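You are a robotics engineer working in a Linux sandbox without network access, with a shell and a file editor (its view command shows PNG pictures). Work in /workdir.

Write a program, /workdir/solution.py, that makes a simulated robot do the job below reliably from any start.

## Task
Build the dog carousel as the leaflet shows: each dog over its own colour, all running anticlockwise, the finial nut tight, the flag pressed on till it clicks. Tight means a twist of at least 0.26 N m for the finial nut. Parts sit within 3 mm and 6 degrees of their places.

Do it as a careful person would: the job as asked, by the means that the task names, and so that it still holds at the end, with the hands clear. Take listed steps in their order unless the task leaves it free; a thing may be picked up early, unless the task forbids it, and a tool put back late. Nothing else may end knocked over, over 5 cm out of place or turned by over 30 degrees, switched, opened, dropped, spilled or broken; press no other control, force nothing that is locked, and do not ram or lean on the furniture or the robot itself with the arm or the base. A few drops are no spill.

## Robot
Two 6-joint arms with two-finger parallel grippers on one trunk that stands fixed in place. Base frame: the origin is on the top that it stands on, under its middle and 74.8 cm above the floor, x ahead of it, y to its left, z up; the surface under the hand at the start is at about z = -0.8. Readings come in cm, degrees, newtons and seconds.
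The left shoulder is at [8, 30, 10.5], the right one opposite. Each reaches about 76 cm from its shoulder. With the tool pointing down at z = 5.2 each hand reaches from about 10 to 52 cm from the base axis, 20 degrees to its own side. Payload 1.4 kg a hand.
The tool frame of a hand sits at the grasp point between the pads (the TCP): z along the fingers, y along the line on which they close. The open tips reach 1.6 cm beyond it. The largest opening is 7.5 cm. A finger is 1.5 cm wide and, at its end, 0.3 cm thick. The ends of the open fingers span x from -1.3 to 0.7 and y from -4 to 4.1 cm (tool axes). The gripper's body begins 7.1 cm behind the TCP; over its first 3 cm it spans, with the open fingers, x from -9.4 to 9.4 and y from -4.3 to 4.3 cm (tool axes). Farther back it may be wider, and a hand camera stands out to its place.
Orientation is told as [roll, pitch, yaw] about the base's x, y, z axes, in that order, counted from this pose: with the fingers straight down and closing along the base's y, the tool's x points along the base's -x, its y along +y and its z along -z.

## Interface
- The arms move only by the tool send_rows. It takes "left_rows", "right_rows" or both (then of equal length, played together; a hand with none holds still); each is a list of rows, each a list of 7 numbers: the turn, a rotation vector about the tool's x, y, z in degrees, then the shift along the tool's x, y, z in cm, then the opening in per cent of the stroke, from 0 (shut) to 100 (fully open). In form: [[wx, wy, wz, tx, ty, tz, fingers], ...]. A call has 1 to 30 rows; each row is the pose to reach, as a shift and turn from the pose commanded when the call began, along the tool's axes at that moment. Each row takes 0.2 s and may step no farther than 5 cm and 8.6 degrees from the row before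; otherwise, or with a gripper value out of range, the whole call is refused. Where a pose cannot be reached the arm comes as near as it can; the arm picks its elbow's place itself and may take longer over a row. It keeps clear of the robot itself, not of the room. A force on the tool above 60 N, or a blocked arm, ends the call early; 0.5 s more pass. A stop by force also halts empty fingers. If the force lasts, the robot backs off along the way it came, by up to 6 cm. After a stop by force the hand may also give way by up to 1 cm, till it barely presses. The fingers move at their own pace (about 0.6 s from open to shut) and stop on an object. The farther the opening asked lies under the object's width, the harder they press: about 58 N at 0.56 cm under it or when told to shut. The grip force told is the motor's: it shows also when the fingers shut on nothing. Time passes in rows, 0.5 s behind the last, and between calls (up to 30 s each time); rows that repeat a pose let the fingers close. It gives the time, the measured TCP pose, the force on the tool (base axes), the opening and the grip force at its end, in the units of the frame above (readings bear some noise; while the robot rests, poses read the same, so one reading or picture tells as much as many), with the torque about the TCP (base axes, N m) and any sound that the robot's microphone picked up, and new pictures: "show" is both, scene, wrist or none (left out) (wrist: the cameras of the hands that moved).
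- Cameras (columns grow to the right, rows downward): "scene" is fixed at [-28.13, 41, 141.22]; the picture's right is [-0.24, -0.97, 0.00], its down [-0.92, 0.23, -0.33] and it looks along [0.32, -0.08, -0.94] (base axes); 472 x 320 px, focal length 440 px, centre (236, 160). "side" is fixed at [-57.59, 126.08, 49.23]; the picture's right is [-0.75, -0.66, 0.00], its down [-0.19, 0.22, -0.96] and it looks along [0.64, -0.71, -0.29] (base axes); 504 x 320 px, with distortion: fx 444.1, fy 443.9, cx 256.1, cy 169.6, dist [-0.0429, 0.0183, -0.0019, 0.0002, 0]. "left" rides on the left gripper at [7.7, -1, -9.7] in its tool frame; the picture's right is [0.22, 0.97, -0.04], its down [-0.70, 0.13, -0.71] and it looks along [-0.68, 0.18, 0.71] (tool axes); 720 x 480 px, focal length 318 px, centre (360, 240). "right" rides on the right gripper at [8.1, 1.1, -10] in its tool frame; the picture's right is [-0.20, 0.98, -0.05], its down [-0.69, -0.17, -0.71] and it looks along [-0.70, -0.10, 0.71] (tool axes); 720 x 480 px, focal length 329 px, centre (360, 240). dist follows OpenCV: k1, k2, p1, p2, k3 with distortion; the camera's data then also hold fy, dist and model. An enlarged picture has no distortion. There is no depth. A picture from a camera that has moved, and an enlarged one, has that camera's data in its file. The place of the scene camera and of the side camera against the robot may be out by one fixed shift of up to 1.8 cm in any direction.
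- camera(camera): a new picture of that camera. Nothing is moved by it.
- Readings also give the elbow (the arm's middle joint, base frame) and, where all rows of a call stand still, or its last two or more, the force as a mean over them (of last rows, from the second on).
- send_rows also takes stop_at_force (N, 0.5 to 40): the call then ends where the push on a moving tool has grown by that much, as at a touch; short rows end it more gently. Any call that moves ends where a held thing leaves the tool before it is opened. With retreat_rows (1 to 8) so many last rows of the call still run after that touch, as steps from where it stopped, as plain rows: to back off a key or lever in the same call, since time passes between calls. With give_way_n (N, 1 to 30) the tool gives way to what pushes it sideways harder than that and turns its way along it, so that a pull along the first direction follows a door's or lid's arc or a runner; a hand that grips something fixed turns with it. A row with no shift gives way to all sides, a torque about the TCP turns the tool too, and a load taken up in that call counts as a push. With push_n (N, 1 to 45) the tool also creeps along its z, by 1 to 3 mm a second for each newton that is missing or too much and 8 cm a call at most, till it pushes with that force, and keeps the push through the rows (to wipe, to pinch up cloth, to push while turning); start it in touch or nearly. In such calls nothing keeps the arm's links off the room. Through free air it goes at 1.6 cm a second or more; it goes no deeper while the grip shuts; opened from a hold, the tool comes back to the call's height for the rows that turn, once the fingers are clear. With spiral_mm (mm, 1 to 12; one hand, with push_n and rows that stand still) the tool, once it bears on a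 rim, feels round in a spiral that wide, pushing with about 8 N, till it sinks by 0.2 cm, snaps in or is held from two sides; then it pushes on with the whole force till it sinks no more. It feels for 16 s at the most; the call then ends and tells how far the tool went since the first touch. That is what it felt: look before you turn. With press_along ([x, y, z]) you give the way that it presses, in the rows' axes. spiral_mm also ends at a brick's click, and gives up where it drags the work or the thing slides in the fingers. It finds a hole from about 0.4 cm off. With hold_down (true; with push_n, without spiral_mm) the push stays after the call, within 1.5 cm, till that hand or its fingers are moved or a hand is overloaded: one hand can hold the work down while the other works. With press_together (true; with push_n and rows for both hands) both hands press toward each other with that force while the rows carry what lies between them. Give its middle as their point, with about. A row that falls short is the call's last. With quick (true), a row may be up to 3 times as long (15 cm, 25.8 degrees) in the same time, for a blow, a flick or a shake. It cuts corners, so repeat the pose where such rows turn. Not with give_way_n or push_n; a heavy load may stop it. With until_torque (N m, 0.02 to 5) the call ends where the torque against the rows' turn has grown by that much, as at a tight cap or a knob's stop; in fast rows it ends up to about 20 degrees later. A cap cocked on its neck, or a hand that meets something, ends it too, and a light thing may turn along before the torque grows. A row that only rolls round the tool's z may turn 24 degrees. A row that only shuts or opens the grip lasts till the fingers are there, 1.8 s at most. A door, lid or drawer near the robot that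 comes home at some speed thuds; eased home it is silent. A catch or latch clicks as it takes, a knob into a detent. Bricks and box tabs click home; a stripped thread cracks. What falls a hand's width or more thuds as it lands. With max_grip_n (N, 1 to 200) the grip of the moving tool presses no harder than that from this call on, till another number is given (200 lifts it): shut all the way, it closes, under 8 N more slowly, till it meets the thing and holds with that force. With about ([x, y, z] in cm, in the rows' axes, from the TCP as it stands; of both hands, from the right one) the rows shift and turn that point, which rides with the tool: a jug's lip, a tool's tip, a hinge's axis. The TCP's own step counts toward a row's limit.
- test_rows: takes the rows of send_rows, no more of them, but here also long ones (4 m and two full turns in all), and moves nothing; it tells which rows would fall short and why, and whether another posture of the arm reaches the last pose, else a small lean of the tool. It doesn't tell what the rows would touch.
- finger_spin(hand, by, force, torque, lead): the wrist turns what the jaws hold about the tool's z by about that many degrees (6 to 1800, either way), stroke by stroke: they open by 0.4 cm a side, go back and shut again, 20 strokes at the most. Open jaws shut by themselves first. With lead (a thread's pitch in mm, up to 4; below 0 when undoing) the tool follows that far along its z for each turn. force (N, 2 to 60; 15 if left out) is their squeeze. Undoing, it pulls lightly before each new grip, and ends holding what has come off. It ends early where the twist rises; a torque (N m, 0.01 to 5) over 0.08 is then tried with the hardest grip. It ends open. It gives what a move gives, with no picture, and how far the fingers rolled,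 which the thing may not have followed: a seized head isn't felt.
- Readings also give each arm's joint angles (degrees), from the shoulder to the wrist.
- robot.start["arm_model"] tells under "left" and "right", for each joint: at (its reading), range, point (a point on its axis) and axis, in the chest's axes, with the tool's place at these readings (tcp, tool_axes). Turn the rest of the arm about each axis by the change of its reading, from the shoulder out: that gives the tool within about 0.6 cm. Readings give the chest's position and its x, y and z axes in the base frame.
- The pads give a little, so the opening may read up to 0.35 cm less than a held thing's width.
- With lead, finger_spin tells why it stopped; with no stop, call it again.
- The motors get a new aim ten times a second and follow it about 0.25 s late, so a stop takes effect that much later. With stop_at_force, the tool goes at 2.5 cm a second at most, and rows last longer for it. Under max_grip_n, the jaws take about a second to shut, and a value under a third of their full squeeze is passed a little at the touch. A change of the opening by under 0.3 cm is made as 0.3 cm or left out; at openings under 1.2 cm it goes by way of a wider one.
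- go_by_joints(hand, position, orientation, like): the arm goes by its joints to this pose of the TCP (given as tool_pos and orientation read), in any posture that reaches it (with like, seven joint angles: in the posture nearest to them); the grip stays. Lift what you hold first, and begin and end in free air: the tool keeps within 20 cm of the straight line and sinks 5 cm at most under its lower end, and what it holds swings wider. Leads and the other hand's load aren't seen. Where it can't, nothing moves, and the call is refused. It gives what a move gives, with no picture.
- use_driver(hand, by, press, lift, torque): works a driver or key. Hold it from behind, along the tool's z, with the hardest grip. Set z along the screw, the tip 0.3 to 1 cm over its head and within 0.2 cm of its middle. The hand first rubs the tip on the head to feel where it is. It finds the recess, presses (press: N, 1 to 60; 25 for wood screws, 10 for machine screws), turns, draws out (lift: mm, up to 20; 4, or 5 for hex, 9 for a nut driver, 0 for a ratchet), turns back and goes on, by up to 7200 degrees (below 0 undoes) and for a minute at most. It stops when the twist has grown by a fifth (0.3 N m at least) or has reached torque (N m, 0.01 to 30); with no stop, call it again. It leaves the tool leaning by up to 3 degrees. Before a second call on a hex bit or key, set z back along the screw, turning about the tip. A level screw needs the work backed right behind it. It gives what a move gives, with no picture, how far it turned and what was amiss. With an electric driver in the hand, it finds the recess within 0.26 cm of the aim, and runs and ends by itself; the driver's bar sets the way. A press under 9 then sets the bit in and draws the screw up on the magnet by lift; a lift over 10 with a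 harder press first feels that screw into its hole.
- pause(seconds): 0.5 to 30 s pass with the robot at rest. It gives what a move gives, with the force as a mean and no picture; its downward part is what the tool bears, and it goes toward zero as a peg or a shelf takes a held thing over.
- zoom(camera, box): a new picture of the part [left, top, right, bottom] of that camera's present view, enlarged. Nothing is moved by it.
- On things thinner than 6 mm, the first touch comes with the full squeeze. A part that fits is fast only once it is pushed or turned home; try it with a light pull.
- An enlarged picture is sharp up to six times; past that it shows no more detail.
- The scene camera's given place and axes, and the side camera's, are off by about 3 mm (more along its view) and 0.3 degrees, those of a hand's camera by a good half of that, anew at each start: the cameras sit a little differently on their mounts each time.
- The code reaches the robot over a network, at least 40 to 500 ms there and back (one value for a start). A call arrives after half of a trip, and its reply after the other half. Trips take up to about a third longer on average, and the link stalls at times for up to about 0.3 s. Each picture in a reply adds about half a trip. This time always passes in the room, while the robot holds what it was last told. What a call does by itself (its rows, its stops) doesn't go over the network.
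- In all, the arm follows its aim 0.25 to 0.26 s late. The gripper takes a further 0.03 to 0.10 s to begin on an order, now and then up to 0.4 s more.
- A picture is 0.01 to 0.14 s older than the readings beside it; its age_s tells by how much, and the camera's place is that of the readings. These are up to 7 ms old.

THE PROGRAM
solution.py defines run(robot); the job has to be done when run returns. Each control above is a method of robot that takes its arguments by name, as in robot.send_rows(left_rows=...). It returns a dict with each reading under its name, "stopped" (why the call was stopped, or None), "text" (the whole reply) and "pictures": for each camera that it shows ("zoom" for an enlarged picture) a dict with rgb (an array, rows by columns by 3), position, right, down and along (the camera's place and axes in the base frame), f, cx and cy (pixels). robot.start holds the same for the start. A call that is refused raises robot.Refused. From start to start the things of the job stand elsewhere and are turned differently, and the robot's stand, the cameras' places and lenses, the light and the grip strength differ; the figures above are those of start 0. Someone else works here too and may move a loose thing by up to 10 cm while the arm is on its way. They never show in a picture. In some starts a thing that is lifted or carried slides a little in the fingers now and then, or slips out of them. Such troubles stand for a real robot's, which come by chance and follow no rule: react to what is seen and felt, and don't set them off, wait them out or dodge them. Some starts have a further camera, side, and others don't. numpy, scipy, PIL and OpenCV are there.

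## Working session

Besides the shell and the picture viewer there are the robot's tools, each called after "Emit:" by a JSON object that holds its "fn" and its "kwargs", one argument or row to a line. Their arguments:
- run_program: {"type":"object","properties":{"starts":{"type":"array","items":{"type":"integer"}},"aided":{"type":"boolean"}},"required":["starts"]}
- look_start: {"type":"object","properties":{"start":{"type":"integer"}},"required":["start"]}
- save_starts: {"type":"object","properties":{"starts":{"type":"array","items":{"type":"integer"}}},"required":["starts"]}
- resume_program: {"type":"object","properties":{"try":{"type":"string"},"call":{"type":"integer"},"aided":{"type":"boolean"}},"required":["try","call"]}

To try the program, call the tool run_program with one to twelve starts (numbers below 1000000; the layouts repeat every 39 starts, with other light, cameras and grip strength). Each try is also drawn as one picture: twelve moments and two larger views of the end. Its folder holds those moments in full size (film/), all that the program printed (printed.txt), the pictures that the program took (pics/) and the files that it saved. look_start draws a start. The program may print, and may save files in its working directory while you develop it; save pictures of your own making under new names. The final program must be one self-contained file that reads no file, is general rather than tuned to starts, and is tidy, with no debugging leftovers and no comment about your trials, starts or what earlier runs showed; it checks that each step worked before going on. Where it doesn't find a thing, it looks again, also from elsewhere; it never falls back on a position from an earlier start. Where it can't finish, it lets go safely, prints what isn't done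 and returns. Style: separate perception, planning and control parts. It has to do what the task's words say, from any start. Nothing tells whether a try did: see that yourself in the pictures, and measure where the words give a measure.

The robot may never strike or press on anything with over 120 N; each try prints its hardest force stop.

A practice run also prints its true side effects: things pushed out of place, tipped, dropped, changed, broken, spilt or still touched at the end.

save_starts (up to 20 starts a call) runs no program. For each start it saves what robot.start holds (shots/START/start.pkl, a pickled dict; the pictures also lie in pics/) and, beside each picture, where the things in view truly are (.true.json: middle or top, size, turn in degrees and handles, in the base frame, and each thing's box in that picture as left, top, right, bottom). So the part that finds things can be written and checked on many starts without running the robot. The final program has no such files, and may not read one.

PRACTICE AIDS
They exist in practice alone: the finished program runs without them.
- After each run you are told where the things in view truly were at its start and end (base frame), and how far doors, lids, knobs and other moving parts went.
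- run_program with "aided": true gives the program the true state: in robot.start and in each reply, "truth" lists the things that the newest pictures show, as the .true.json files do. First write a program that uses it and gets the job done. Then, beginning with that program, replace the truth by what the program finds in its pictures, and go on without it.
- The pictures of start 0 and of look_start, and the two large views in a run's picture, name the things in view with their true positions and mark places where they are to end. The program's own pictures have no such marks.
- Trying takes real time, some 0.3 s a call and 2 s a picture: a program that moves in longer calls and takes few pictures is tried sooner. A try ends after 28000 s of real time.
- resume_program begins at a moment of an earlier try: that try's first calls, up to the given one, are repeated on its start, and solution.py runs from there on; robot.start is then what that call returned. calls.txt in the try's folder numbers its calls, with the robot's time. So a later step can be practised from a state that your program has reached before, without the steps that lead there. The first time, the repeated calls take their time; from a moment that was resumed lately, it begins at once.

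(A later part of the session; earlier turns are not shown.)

View /tmp/end0.png

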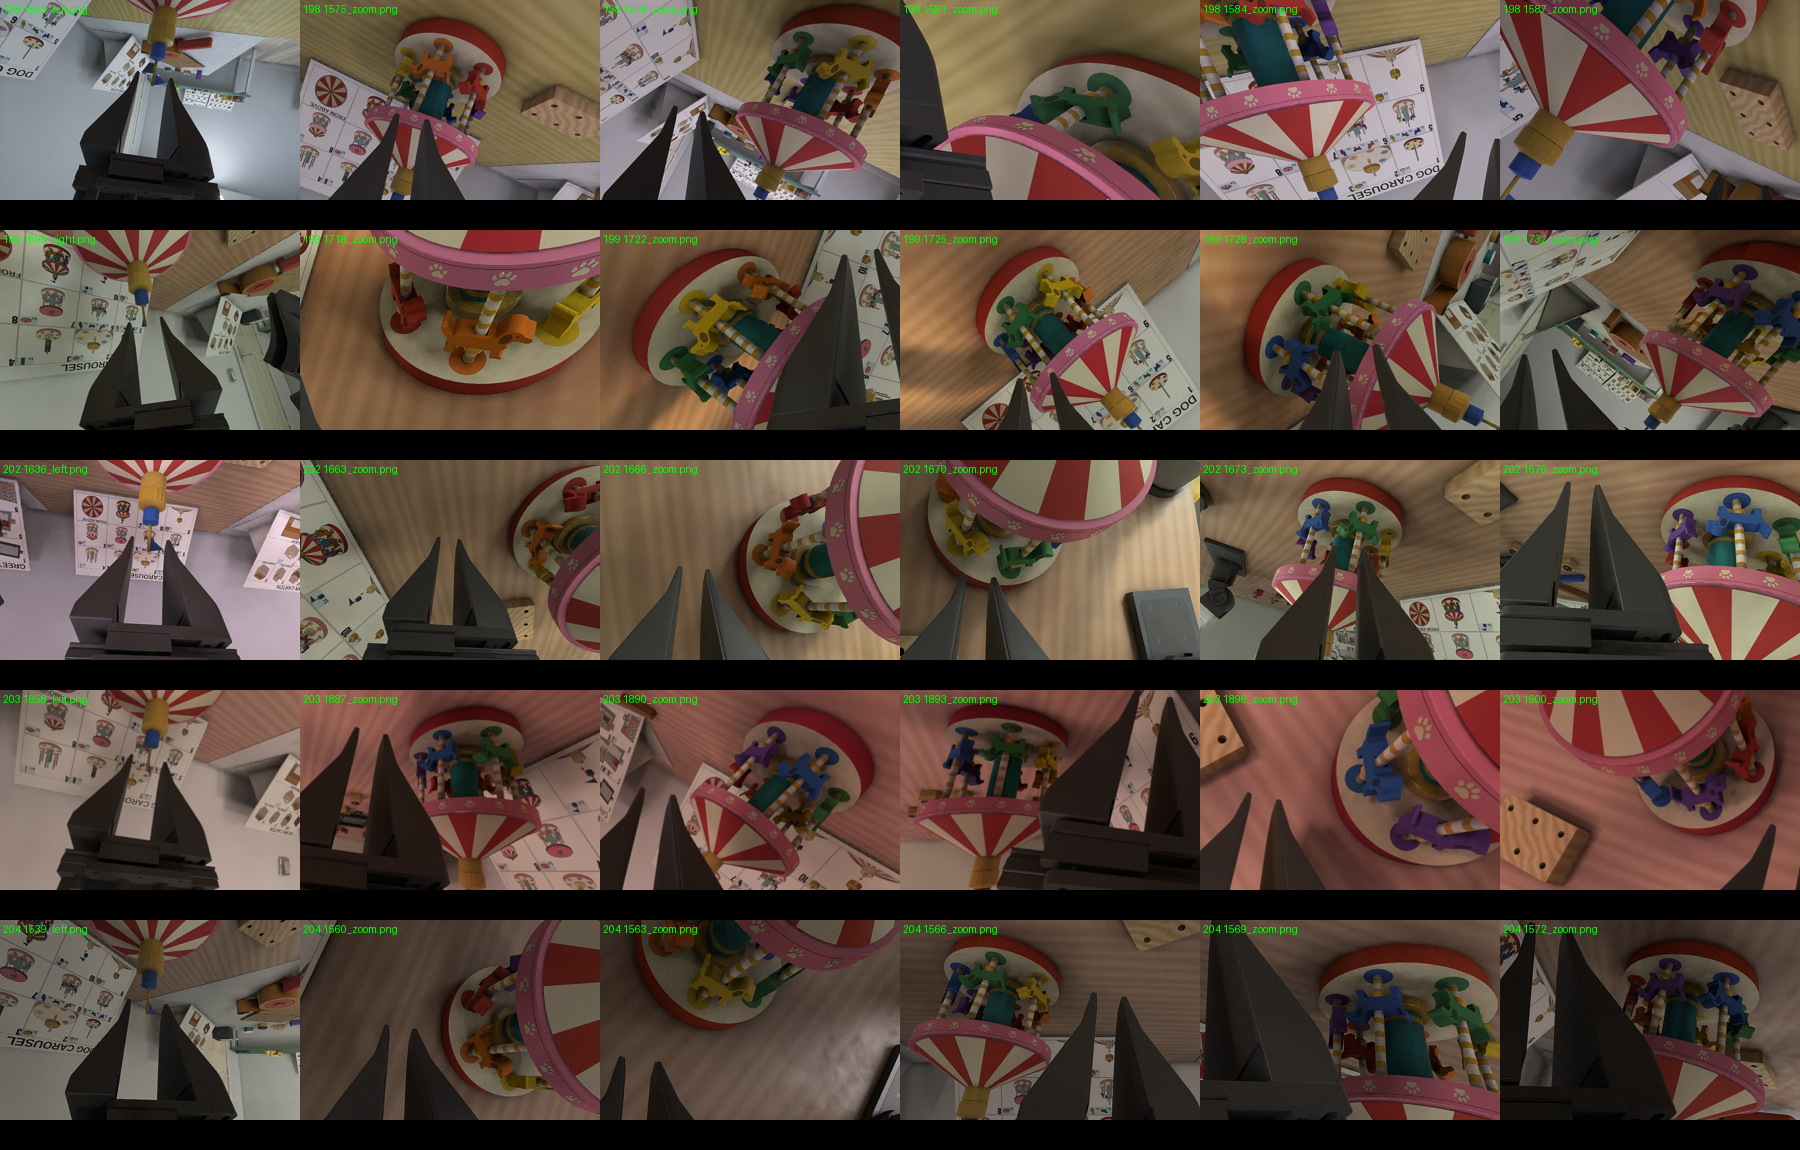

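View /tmp/end1.png

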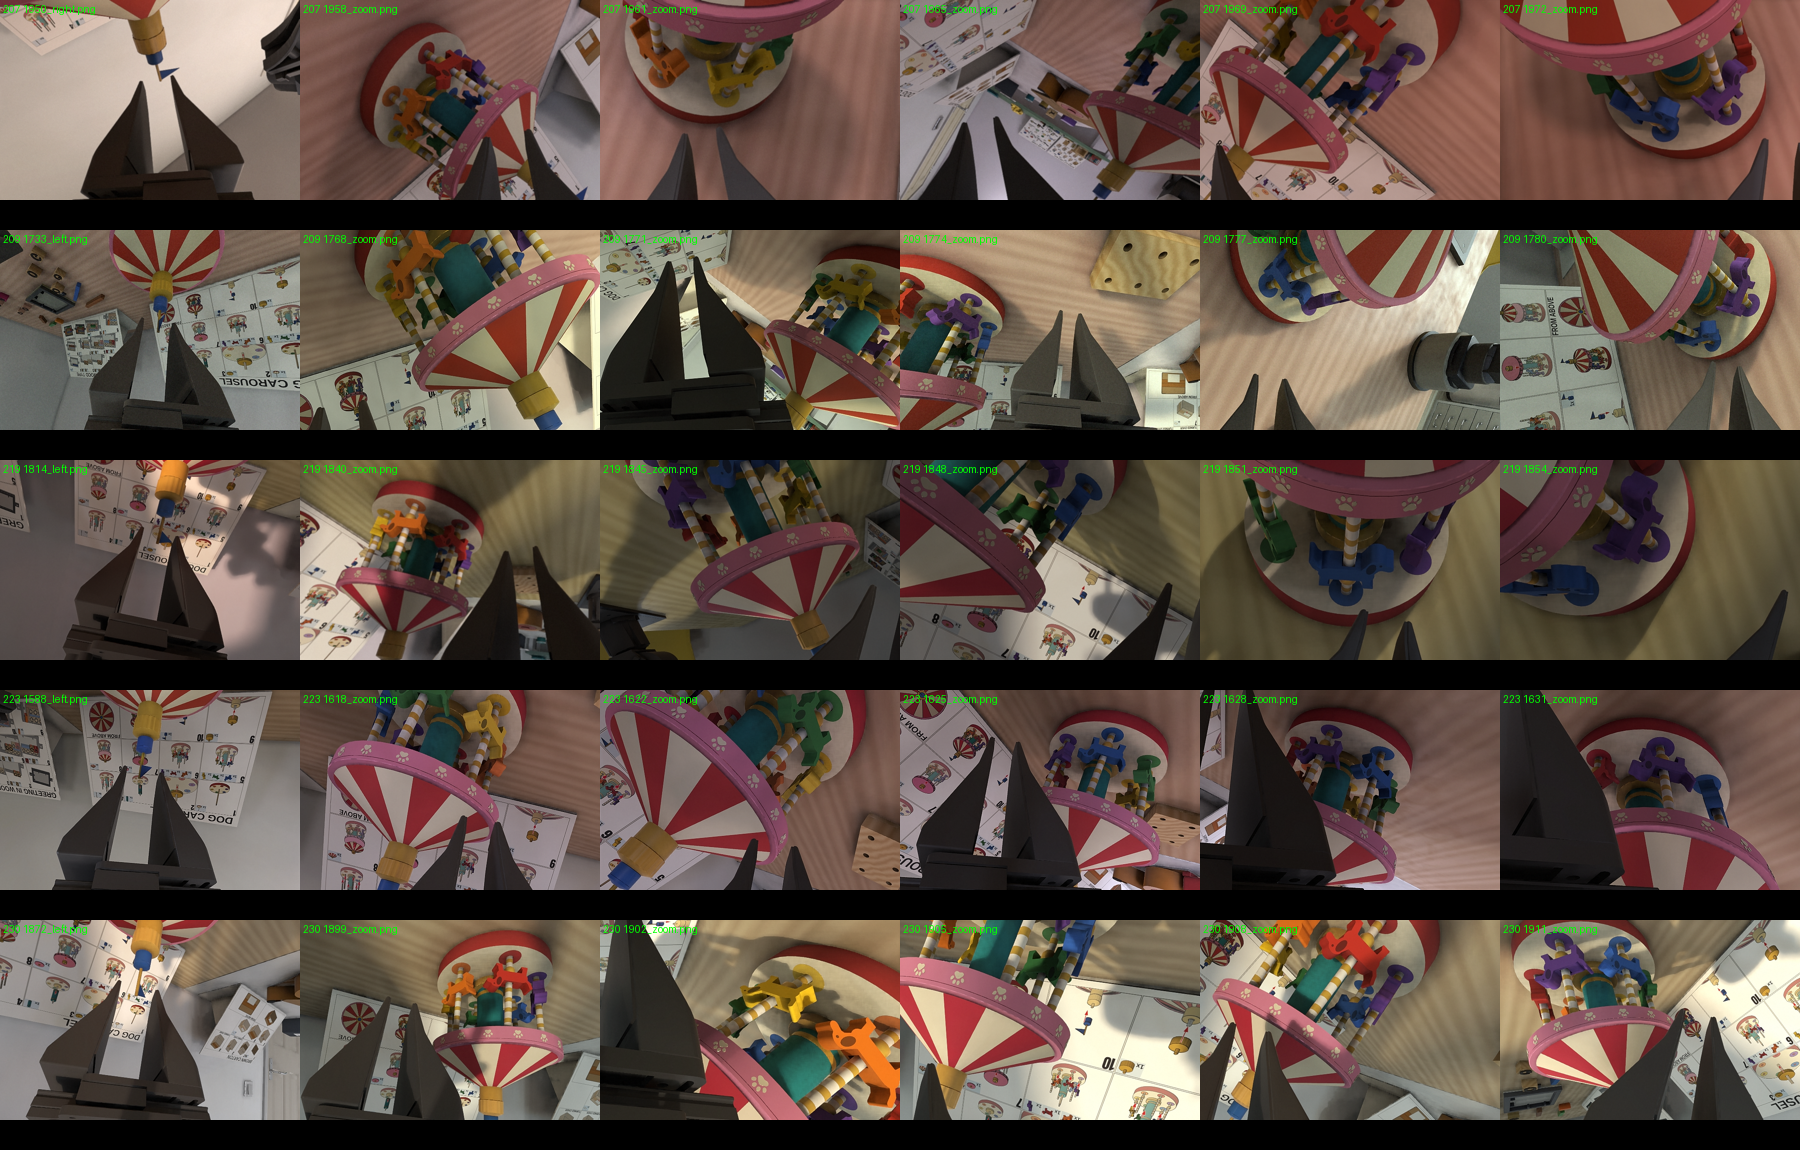

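View /tmp/endfilm.png

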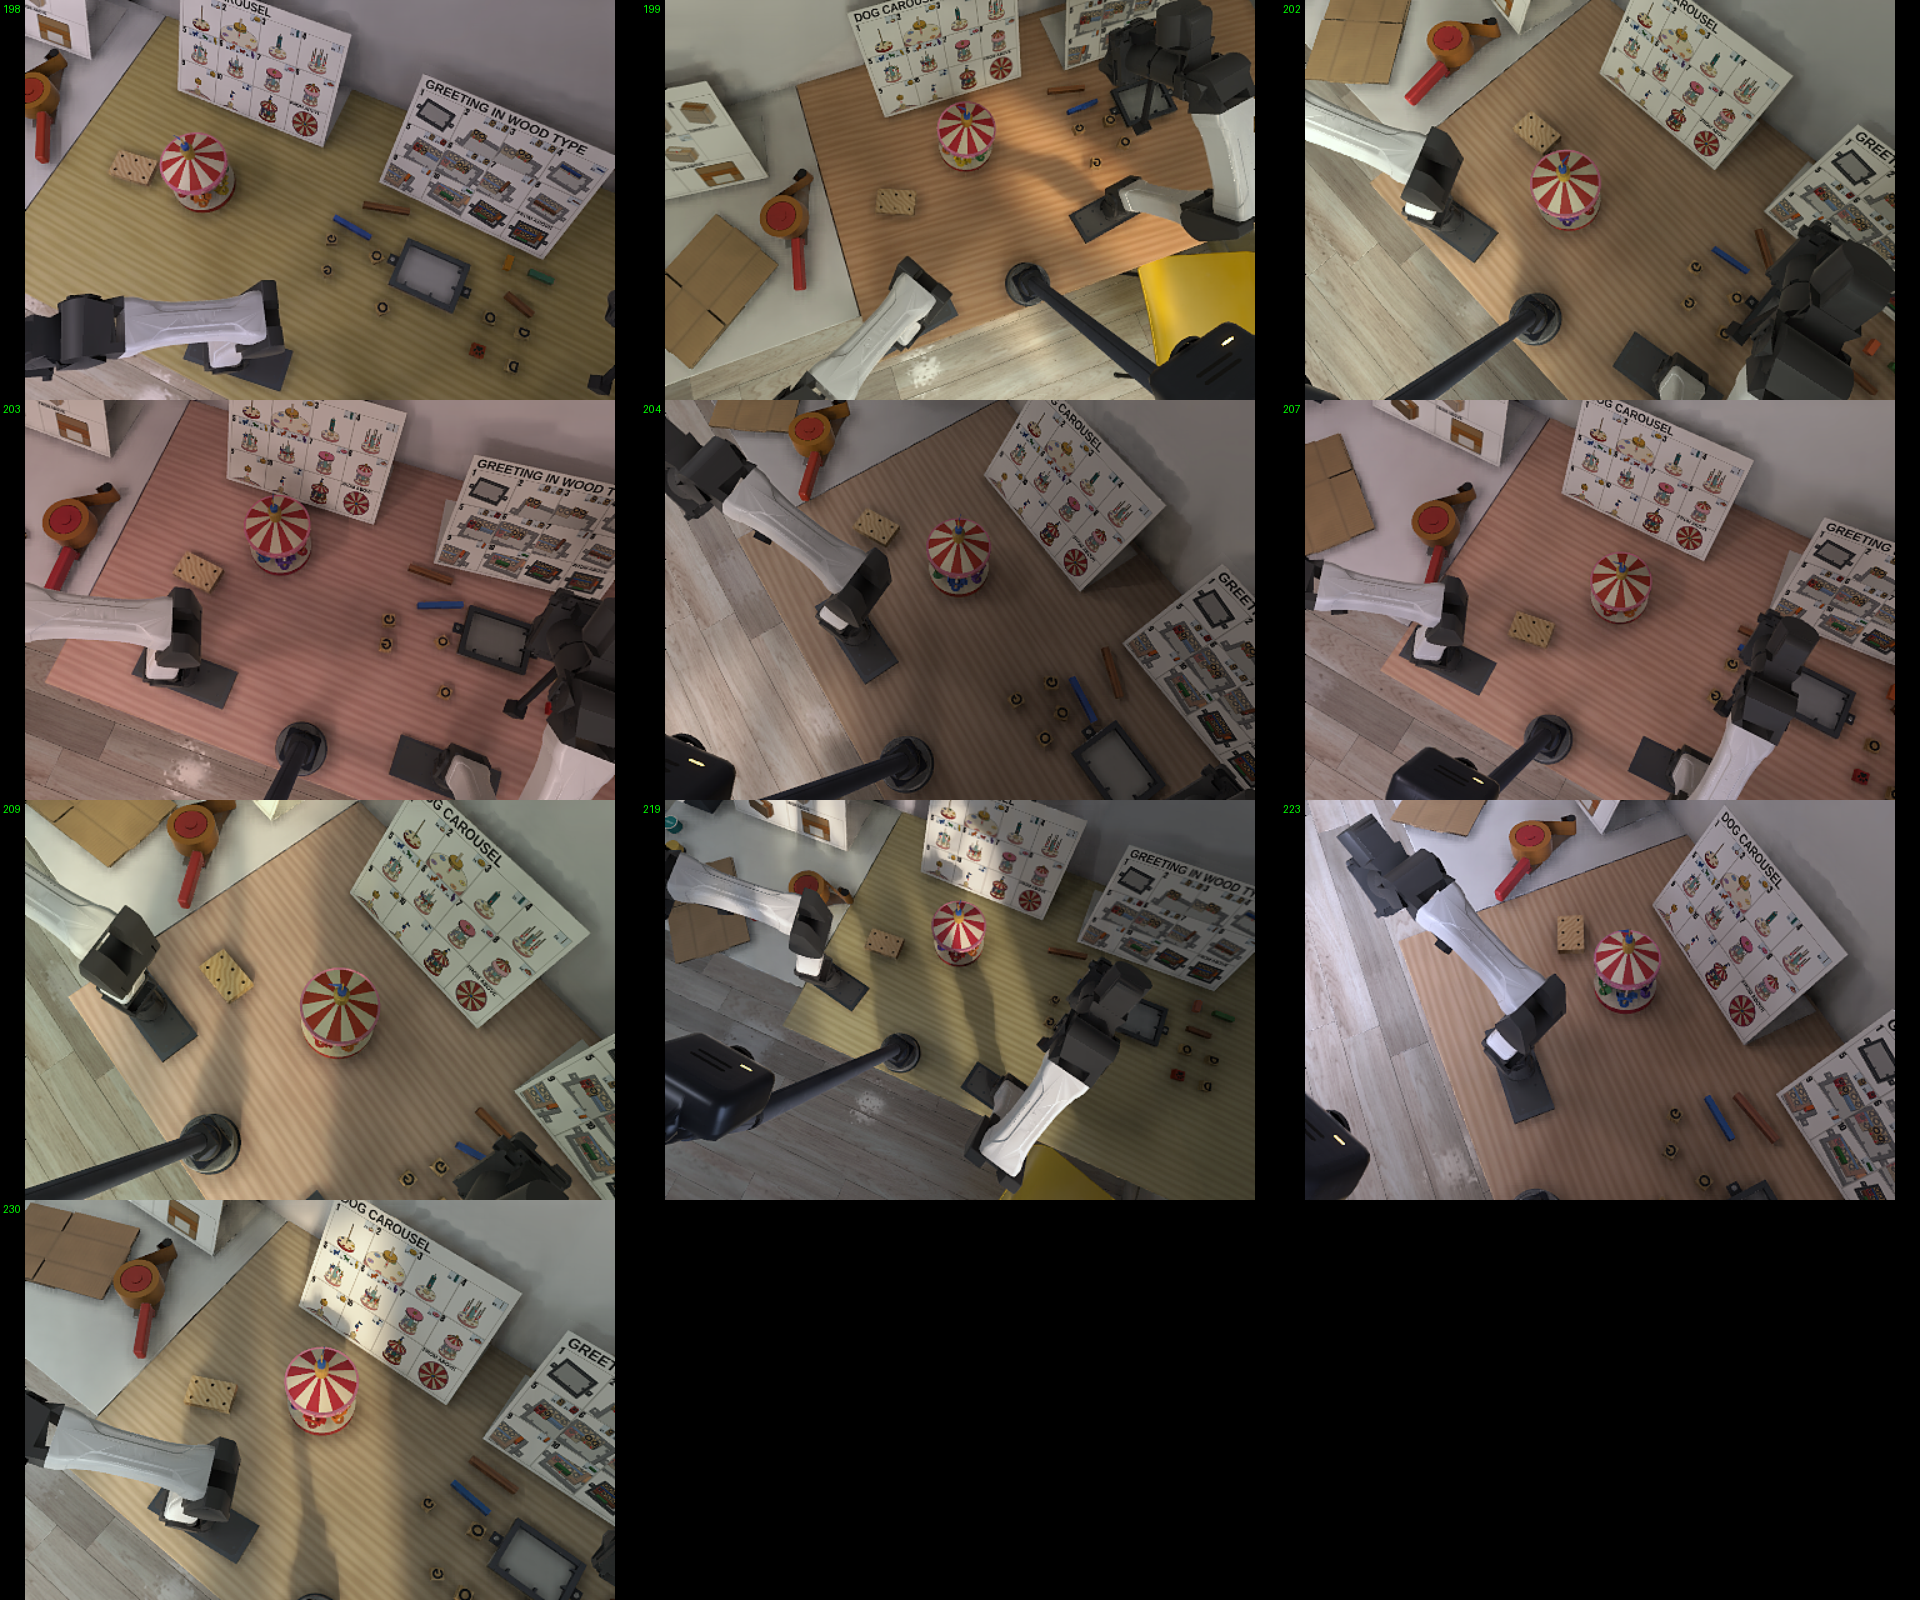

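```bash
cd /workdir && grep -n -i -E "click|snap|TIGHT|twist|is built" solution.py | cut -c1-170
```

```text
104:def twist(a, b):
1115:        return tool, np.stack([twist(self._tool(self.state + e, joints), tool) * 1e3 for e in np.eye(13) / 1e3], 1)
1124:        self.state = self.state + gain @ twist(seen, tool)
1682:        tight = self.gaps(ends, wanted + 0.15) - 0.15
1687:            need = np.minimum((tight + 0.12 * np.maximum(away - 3.0, 0.0)).min(1), wanted)
2338:    WRIST_FRICTION = 0.08  # N m in the reading of a twist about the vertical
2345:        self.opening, self.clicked = 100.0, False
2440:    def twist(self):
2471:            self.clicked |= bool(re.search(r"heard.*(click|snap)", reply["text"]))
2810:RUNNING_FORCE, TIGHTENING_FORCES, HARDEST_PUSH = 9, (16, 22, 10), 54  # newtons down the mast
2812:SNUG_TORQUE, ENOUGH_TORQUE, TIGHT_TORQUE = 0.15, 0.3, 0.38
2826:        self.move, self.twist = None, 0.0
2882:            {"nut": self.tighten, "flag": self.click}.get(part.kind, self.accept)(part)
2937:                + ["getting the finial nut tight"] * bool(self.twist < ENOUGH_TORQUE))
2993:            hand.clicked = False
3117:        """Turns the whole carousel by its tight nut, so that other dogs come within reach."""
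3123:        deck.put(deck.where() @ spin(twist(arm.where(), move.tool)[2]))
3132:        if arm.twist() < SNUG_TORQUE and arm.press(tools[3:], RUNNING_FORCE, until_torque=SNUG_TORQUE):
3134:        snug = arm.twist() > SNUG_TORQUE
3139:        """Turns the held nut on by small steps until it is tight or something slips. Gives the twist that it bore."""
3140:        start, axis, angle, twists = arm.where(), nut.where()[:3, 3], 0.0, [0.0] * 3
3142:        while angle < swing and np.mean(twists[-3:]) < TIGHT_TORQUE and min(twists[-12:]) < SNUG_TORQUE:
3143:            angle += np.clip(7 * (TIGHT_TORQUE - twists[-1]), 0.5, 2.5)
3146:            twists.append(arm.twist())
3148:        return max(np.mean(twists[-count:]) - 0.04 / count for count in (3, 6, 10))
3150:    def tighten(self, nut):
3151:        """Runs the nut down stroke by stroke, then tightens it."""
3152:        move, swing = self.planner.turning(nut, SWINGS, TIGHTENING_FORCES[0])
3154:        arm, forces, snug = move.arm, list(2 * TIGHTENING_FORCES), False
3158:                self.twist = self.wrench(nut, arm, swing, forces[0])
3159:                snug = self.twist > SNUG_TORQUE
3164:            if self.twist > ENOUGH_TORQUE or not forces:
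3166:            back = np.linspace(-twist(arm.where(), move.tool)[2], 0, 15)
3170:            raise Trouble("the finial nut does not get tight")
3174:            self.twist = 0.0
3178:        """Presses down ever harder till something clicks or slips; a little along the fingers, to spare the wrist."""
3184:            if arm.clicked or gap(start, arm.where())[0] > 1.2 + 0.03 * force:
3188:    def click(self, flag):
3190:        if any(arm.clicked for arm in self.arms):
3203:        if not arm.clicked:
3205:            raise Trouble("the flag has not clicked")
3216:    print("Not done: " + ", ".join(undone) if undone else "The carousel is built.")
```

```bash
cd /workdir && sed -n 2868,2940p solution.py && sed -n 3148,3216p solution.py
```

```text
    def trying(self, part):
        try:
            yield
        except MISHAPS as trouble:
            print(f"Trying again: {trouble}")
            self.recover(part)

    def advance(self, part, due):
        """Takes the next step with a part."""
        world = self.world
        if not self.scout.confirm() or world.unsettled or not (part.known() and world.deck.known()):
            world.unsettled = False
            self.scout.seek(part)
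        elif part.parent is world.deck:
            {"nut": self.tighten, "flag": self.click}.get(part.kind, self.accept)(part)
            part.done = True
        else:
            held = replace(self.move, hold=part.frame, cost=0.0) if part.holder() else None
            move = self.choose(part, self.planner.move(part, due, held))
            if move.push is not None:
                self.shove(part, move)
                return
            if not held:
                self.take(part, move)
            (self.seat if move.final else self.lay)(part, move)

    def choose(self, part, move):
        if move is None:
            part.sure = False
            raise Trouble(f"the hands have no way to handle the {part.name}")
        self.move = move
        return move

    def recover(self, part):
        """Frees the hands after a step has failed, and takes note of the move and of what has slipped out."""
        if self.move and not self.world.unsettled:
            tool = self.move.target @ inverse(self.move.hold) if part.holder() else self.move.tool
            part.failures.append((self.move.arm, tool))
        for arm in self.arms:
            with contextlib.suppress(*MISHAPS):
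                if part.parent is arm and not arm.holds(self.move.width):
                    self.dropped(part)
                if arm.opening == 0 and not self.world.on(arm) and self.move.push is None:
                    arm.open(self.move.width + LOOSEN_BY)
                self.mover.withdraw(arm)

    def dropped(self, part):
        """A part that slips out over its place may have fallen into it; elsewhere it has to be sought."""
        if self.world.deck.known() and norm((part.where() - self.world.seat(part))[:2, 3]) < 1.0:
            self.world.mount(part)
            part.sure = False
        else:
            part.lose()
            self.world.unsettled = True

    def retire(self):
        """Sets down what is still in a hand, and takes both hands away."""
        for arm in self.arms:
            with contextlib.suppress(*MISHAPS):
                for part in self.world.on(arm):
                    self.lay(part, self.choose(part, self.planner.relay(part, [replace(self.move, hold=part.frame)])))
        for arm in 2 * self.arms:
            with contextlib.suppress(*MISHAPS):
                self.mover.park(arm)

    def undone(self):
        """What is left of the job."""
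        return ([f"mounting the {part.name}" for part in self.world.parts if not part.done]
                + [f"turning the {part.name} straight" for part in self.world.parts if self.askew(part, 6.0)]
                + ["getting the finial nut tight"] * bool(self.twist < ENOUGH_TORQUE))

    def pictures(self, arm, watcher, *parts):
        pictures = [self.eyes.hand(arm)]
        return max(np.mean(twists[-count:]) - 0.04 / count for count in (3, 6, 10))

    def tighten(self, nut):
        """Runs the nut down stroke by stroke, then tightens it."""
        move, swing = self.planner.turning(nut, SWINGS, TIGHTENING_FORCES[0])
        watcher = self.engage(nut, self.choose(nut, move), swing)
        arm, forces, snug = move.arm, list(2 * TIGHTENING_FORCES), False
        for _ in range(int(NUT_TURNS * 360 / swing) + len(forces)):
            self.grasp(nut, move, snug and HARDEST_GRIP)
            if snug:
                self.twist = self.wrench(nut, arm, swing, forces[0])
                snug = self.twist > SNUG_TORQUE
                del forces[:int(snug)]
            else:
                snug = self.screw(nut, arm, swing)
            arm.open(move.width + OPEN_BY)
            if self.twist > ENOUGH_TORQUE or not forces:
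                break
            back = np.linspace(-twist(arm.where(), move.tool)[2], 0, 15)
            self.mover.go(arm, arm.kinematics.solve(clockwise(move.tool, nut.where()[:3, 3], back))[0])
            self.aim(nut, move, watcher)
        else:
            raise Trouble("the finial nut does not get tight")
        self.mover.withdraw(arm)
        self.verify(nut, arm, watcher)
        if self.world.height(nut) > 0.35:
            self.twist = 0.0
            raise Trouble("the finial nut is stiff before it is down")

    def push(self, arm):
        """Presses down ever harder till something clicks or slips; a little along the fingers, to spare the wrist."""
        start = arm.where()
        way = start[:3, 2] * [SLANT, SLANT, 0] - UP
        for force in range(3, HARDEST_PUSH + 1, 3):
            if arm.press([start] * 2, [force - 1.5, force], way):
                return
            if arm.clicked or gap(start, arm.where())[0] > 1.2 + 0.03 * force:
                break
        arm.ease(force, way)

    def click(self, flag):
        """Takes the flag that sits loose on its peg by the foot of its staff, and presses it home."""
        if any(arm.clicked for arm in self.arms):
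            return
        moves = (self.planner.turning(flag, [0], share * HARDEST_PUSH)[0] for share in (0.65, 0.45, 0.25))
        move = self.choose(flag, next(filter(None, moves), None))
        arm = move.arm
        watcher = self.engage(flag, move)
        tips = place(move.tool, FINGER_TIPS)
        foot = place(move.tool @ move.hold, (CAP_HEIGHT * self.world.scale + 0.5) * UP)
        arm.settle(shifted(move.tool, foot - np.average(tips, 0, np.exp(5 * (foot[2] - tips[:, 2])))), 0.07, tries=4)
        arm.shut(HARDEST_GRIP)
        self.push(arm)
        arm.open(move.width + OPEN_BY)
        self.mover.withdraw(arm)
        if not arm.clicked:
            self.verify(flag, arm, watcher)
            raise Trouble("the flag has not clicked")


def run(robot):
    builder = Builder(robot)
    try:
        builder.build()
    except (*MISHAPS, robot.Refused) as trouble:
        print(f"Giving up: {trouble}")
    builder.retire()
    undone = builder.undone()
    print("Not done: " + ", ".join(undone) if undone else "The carousel is built.")
```

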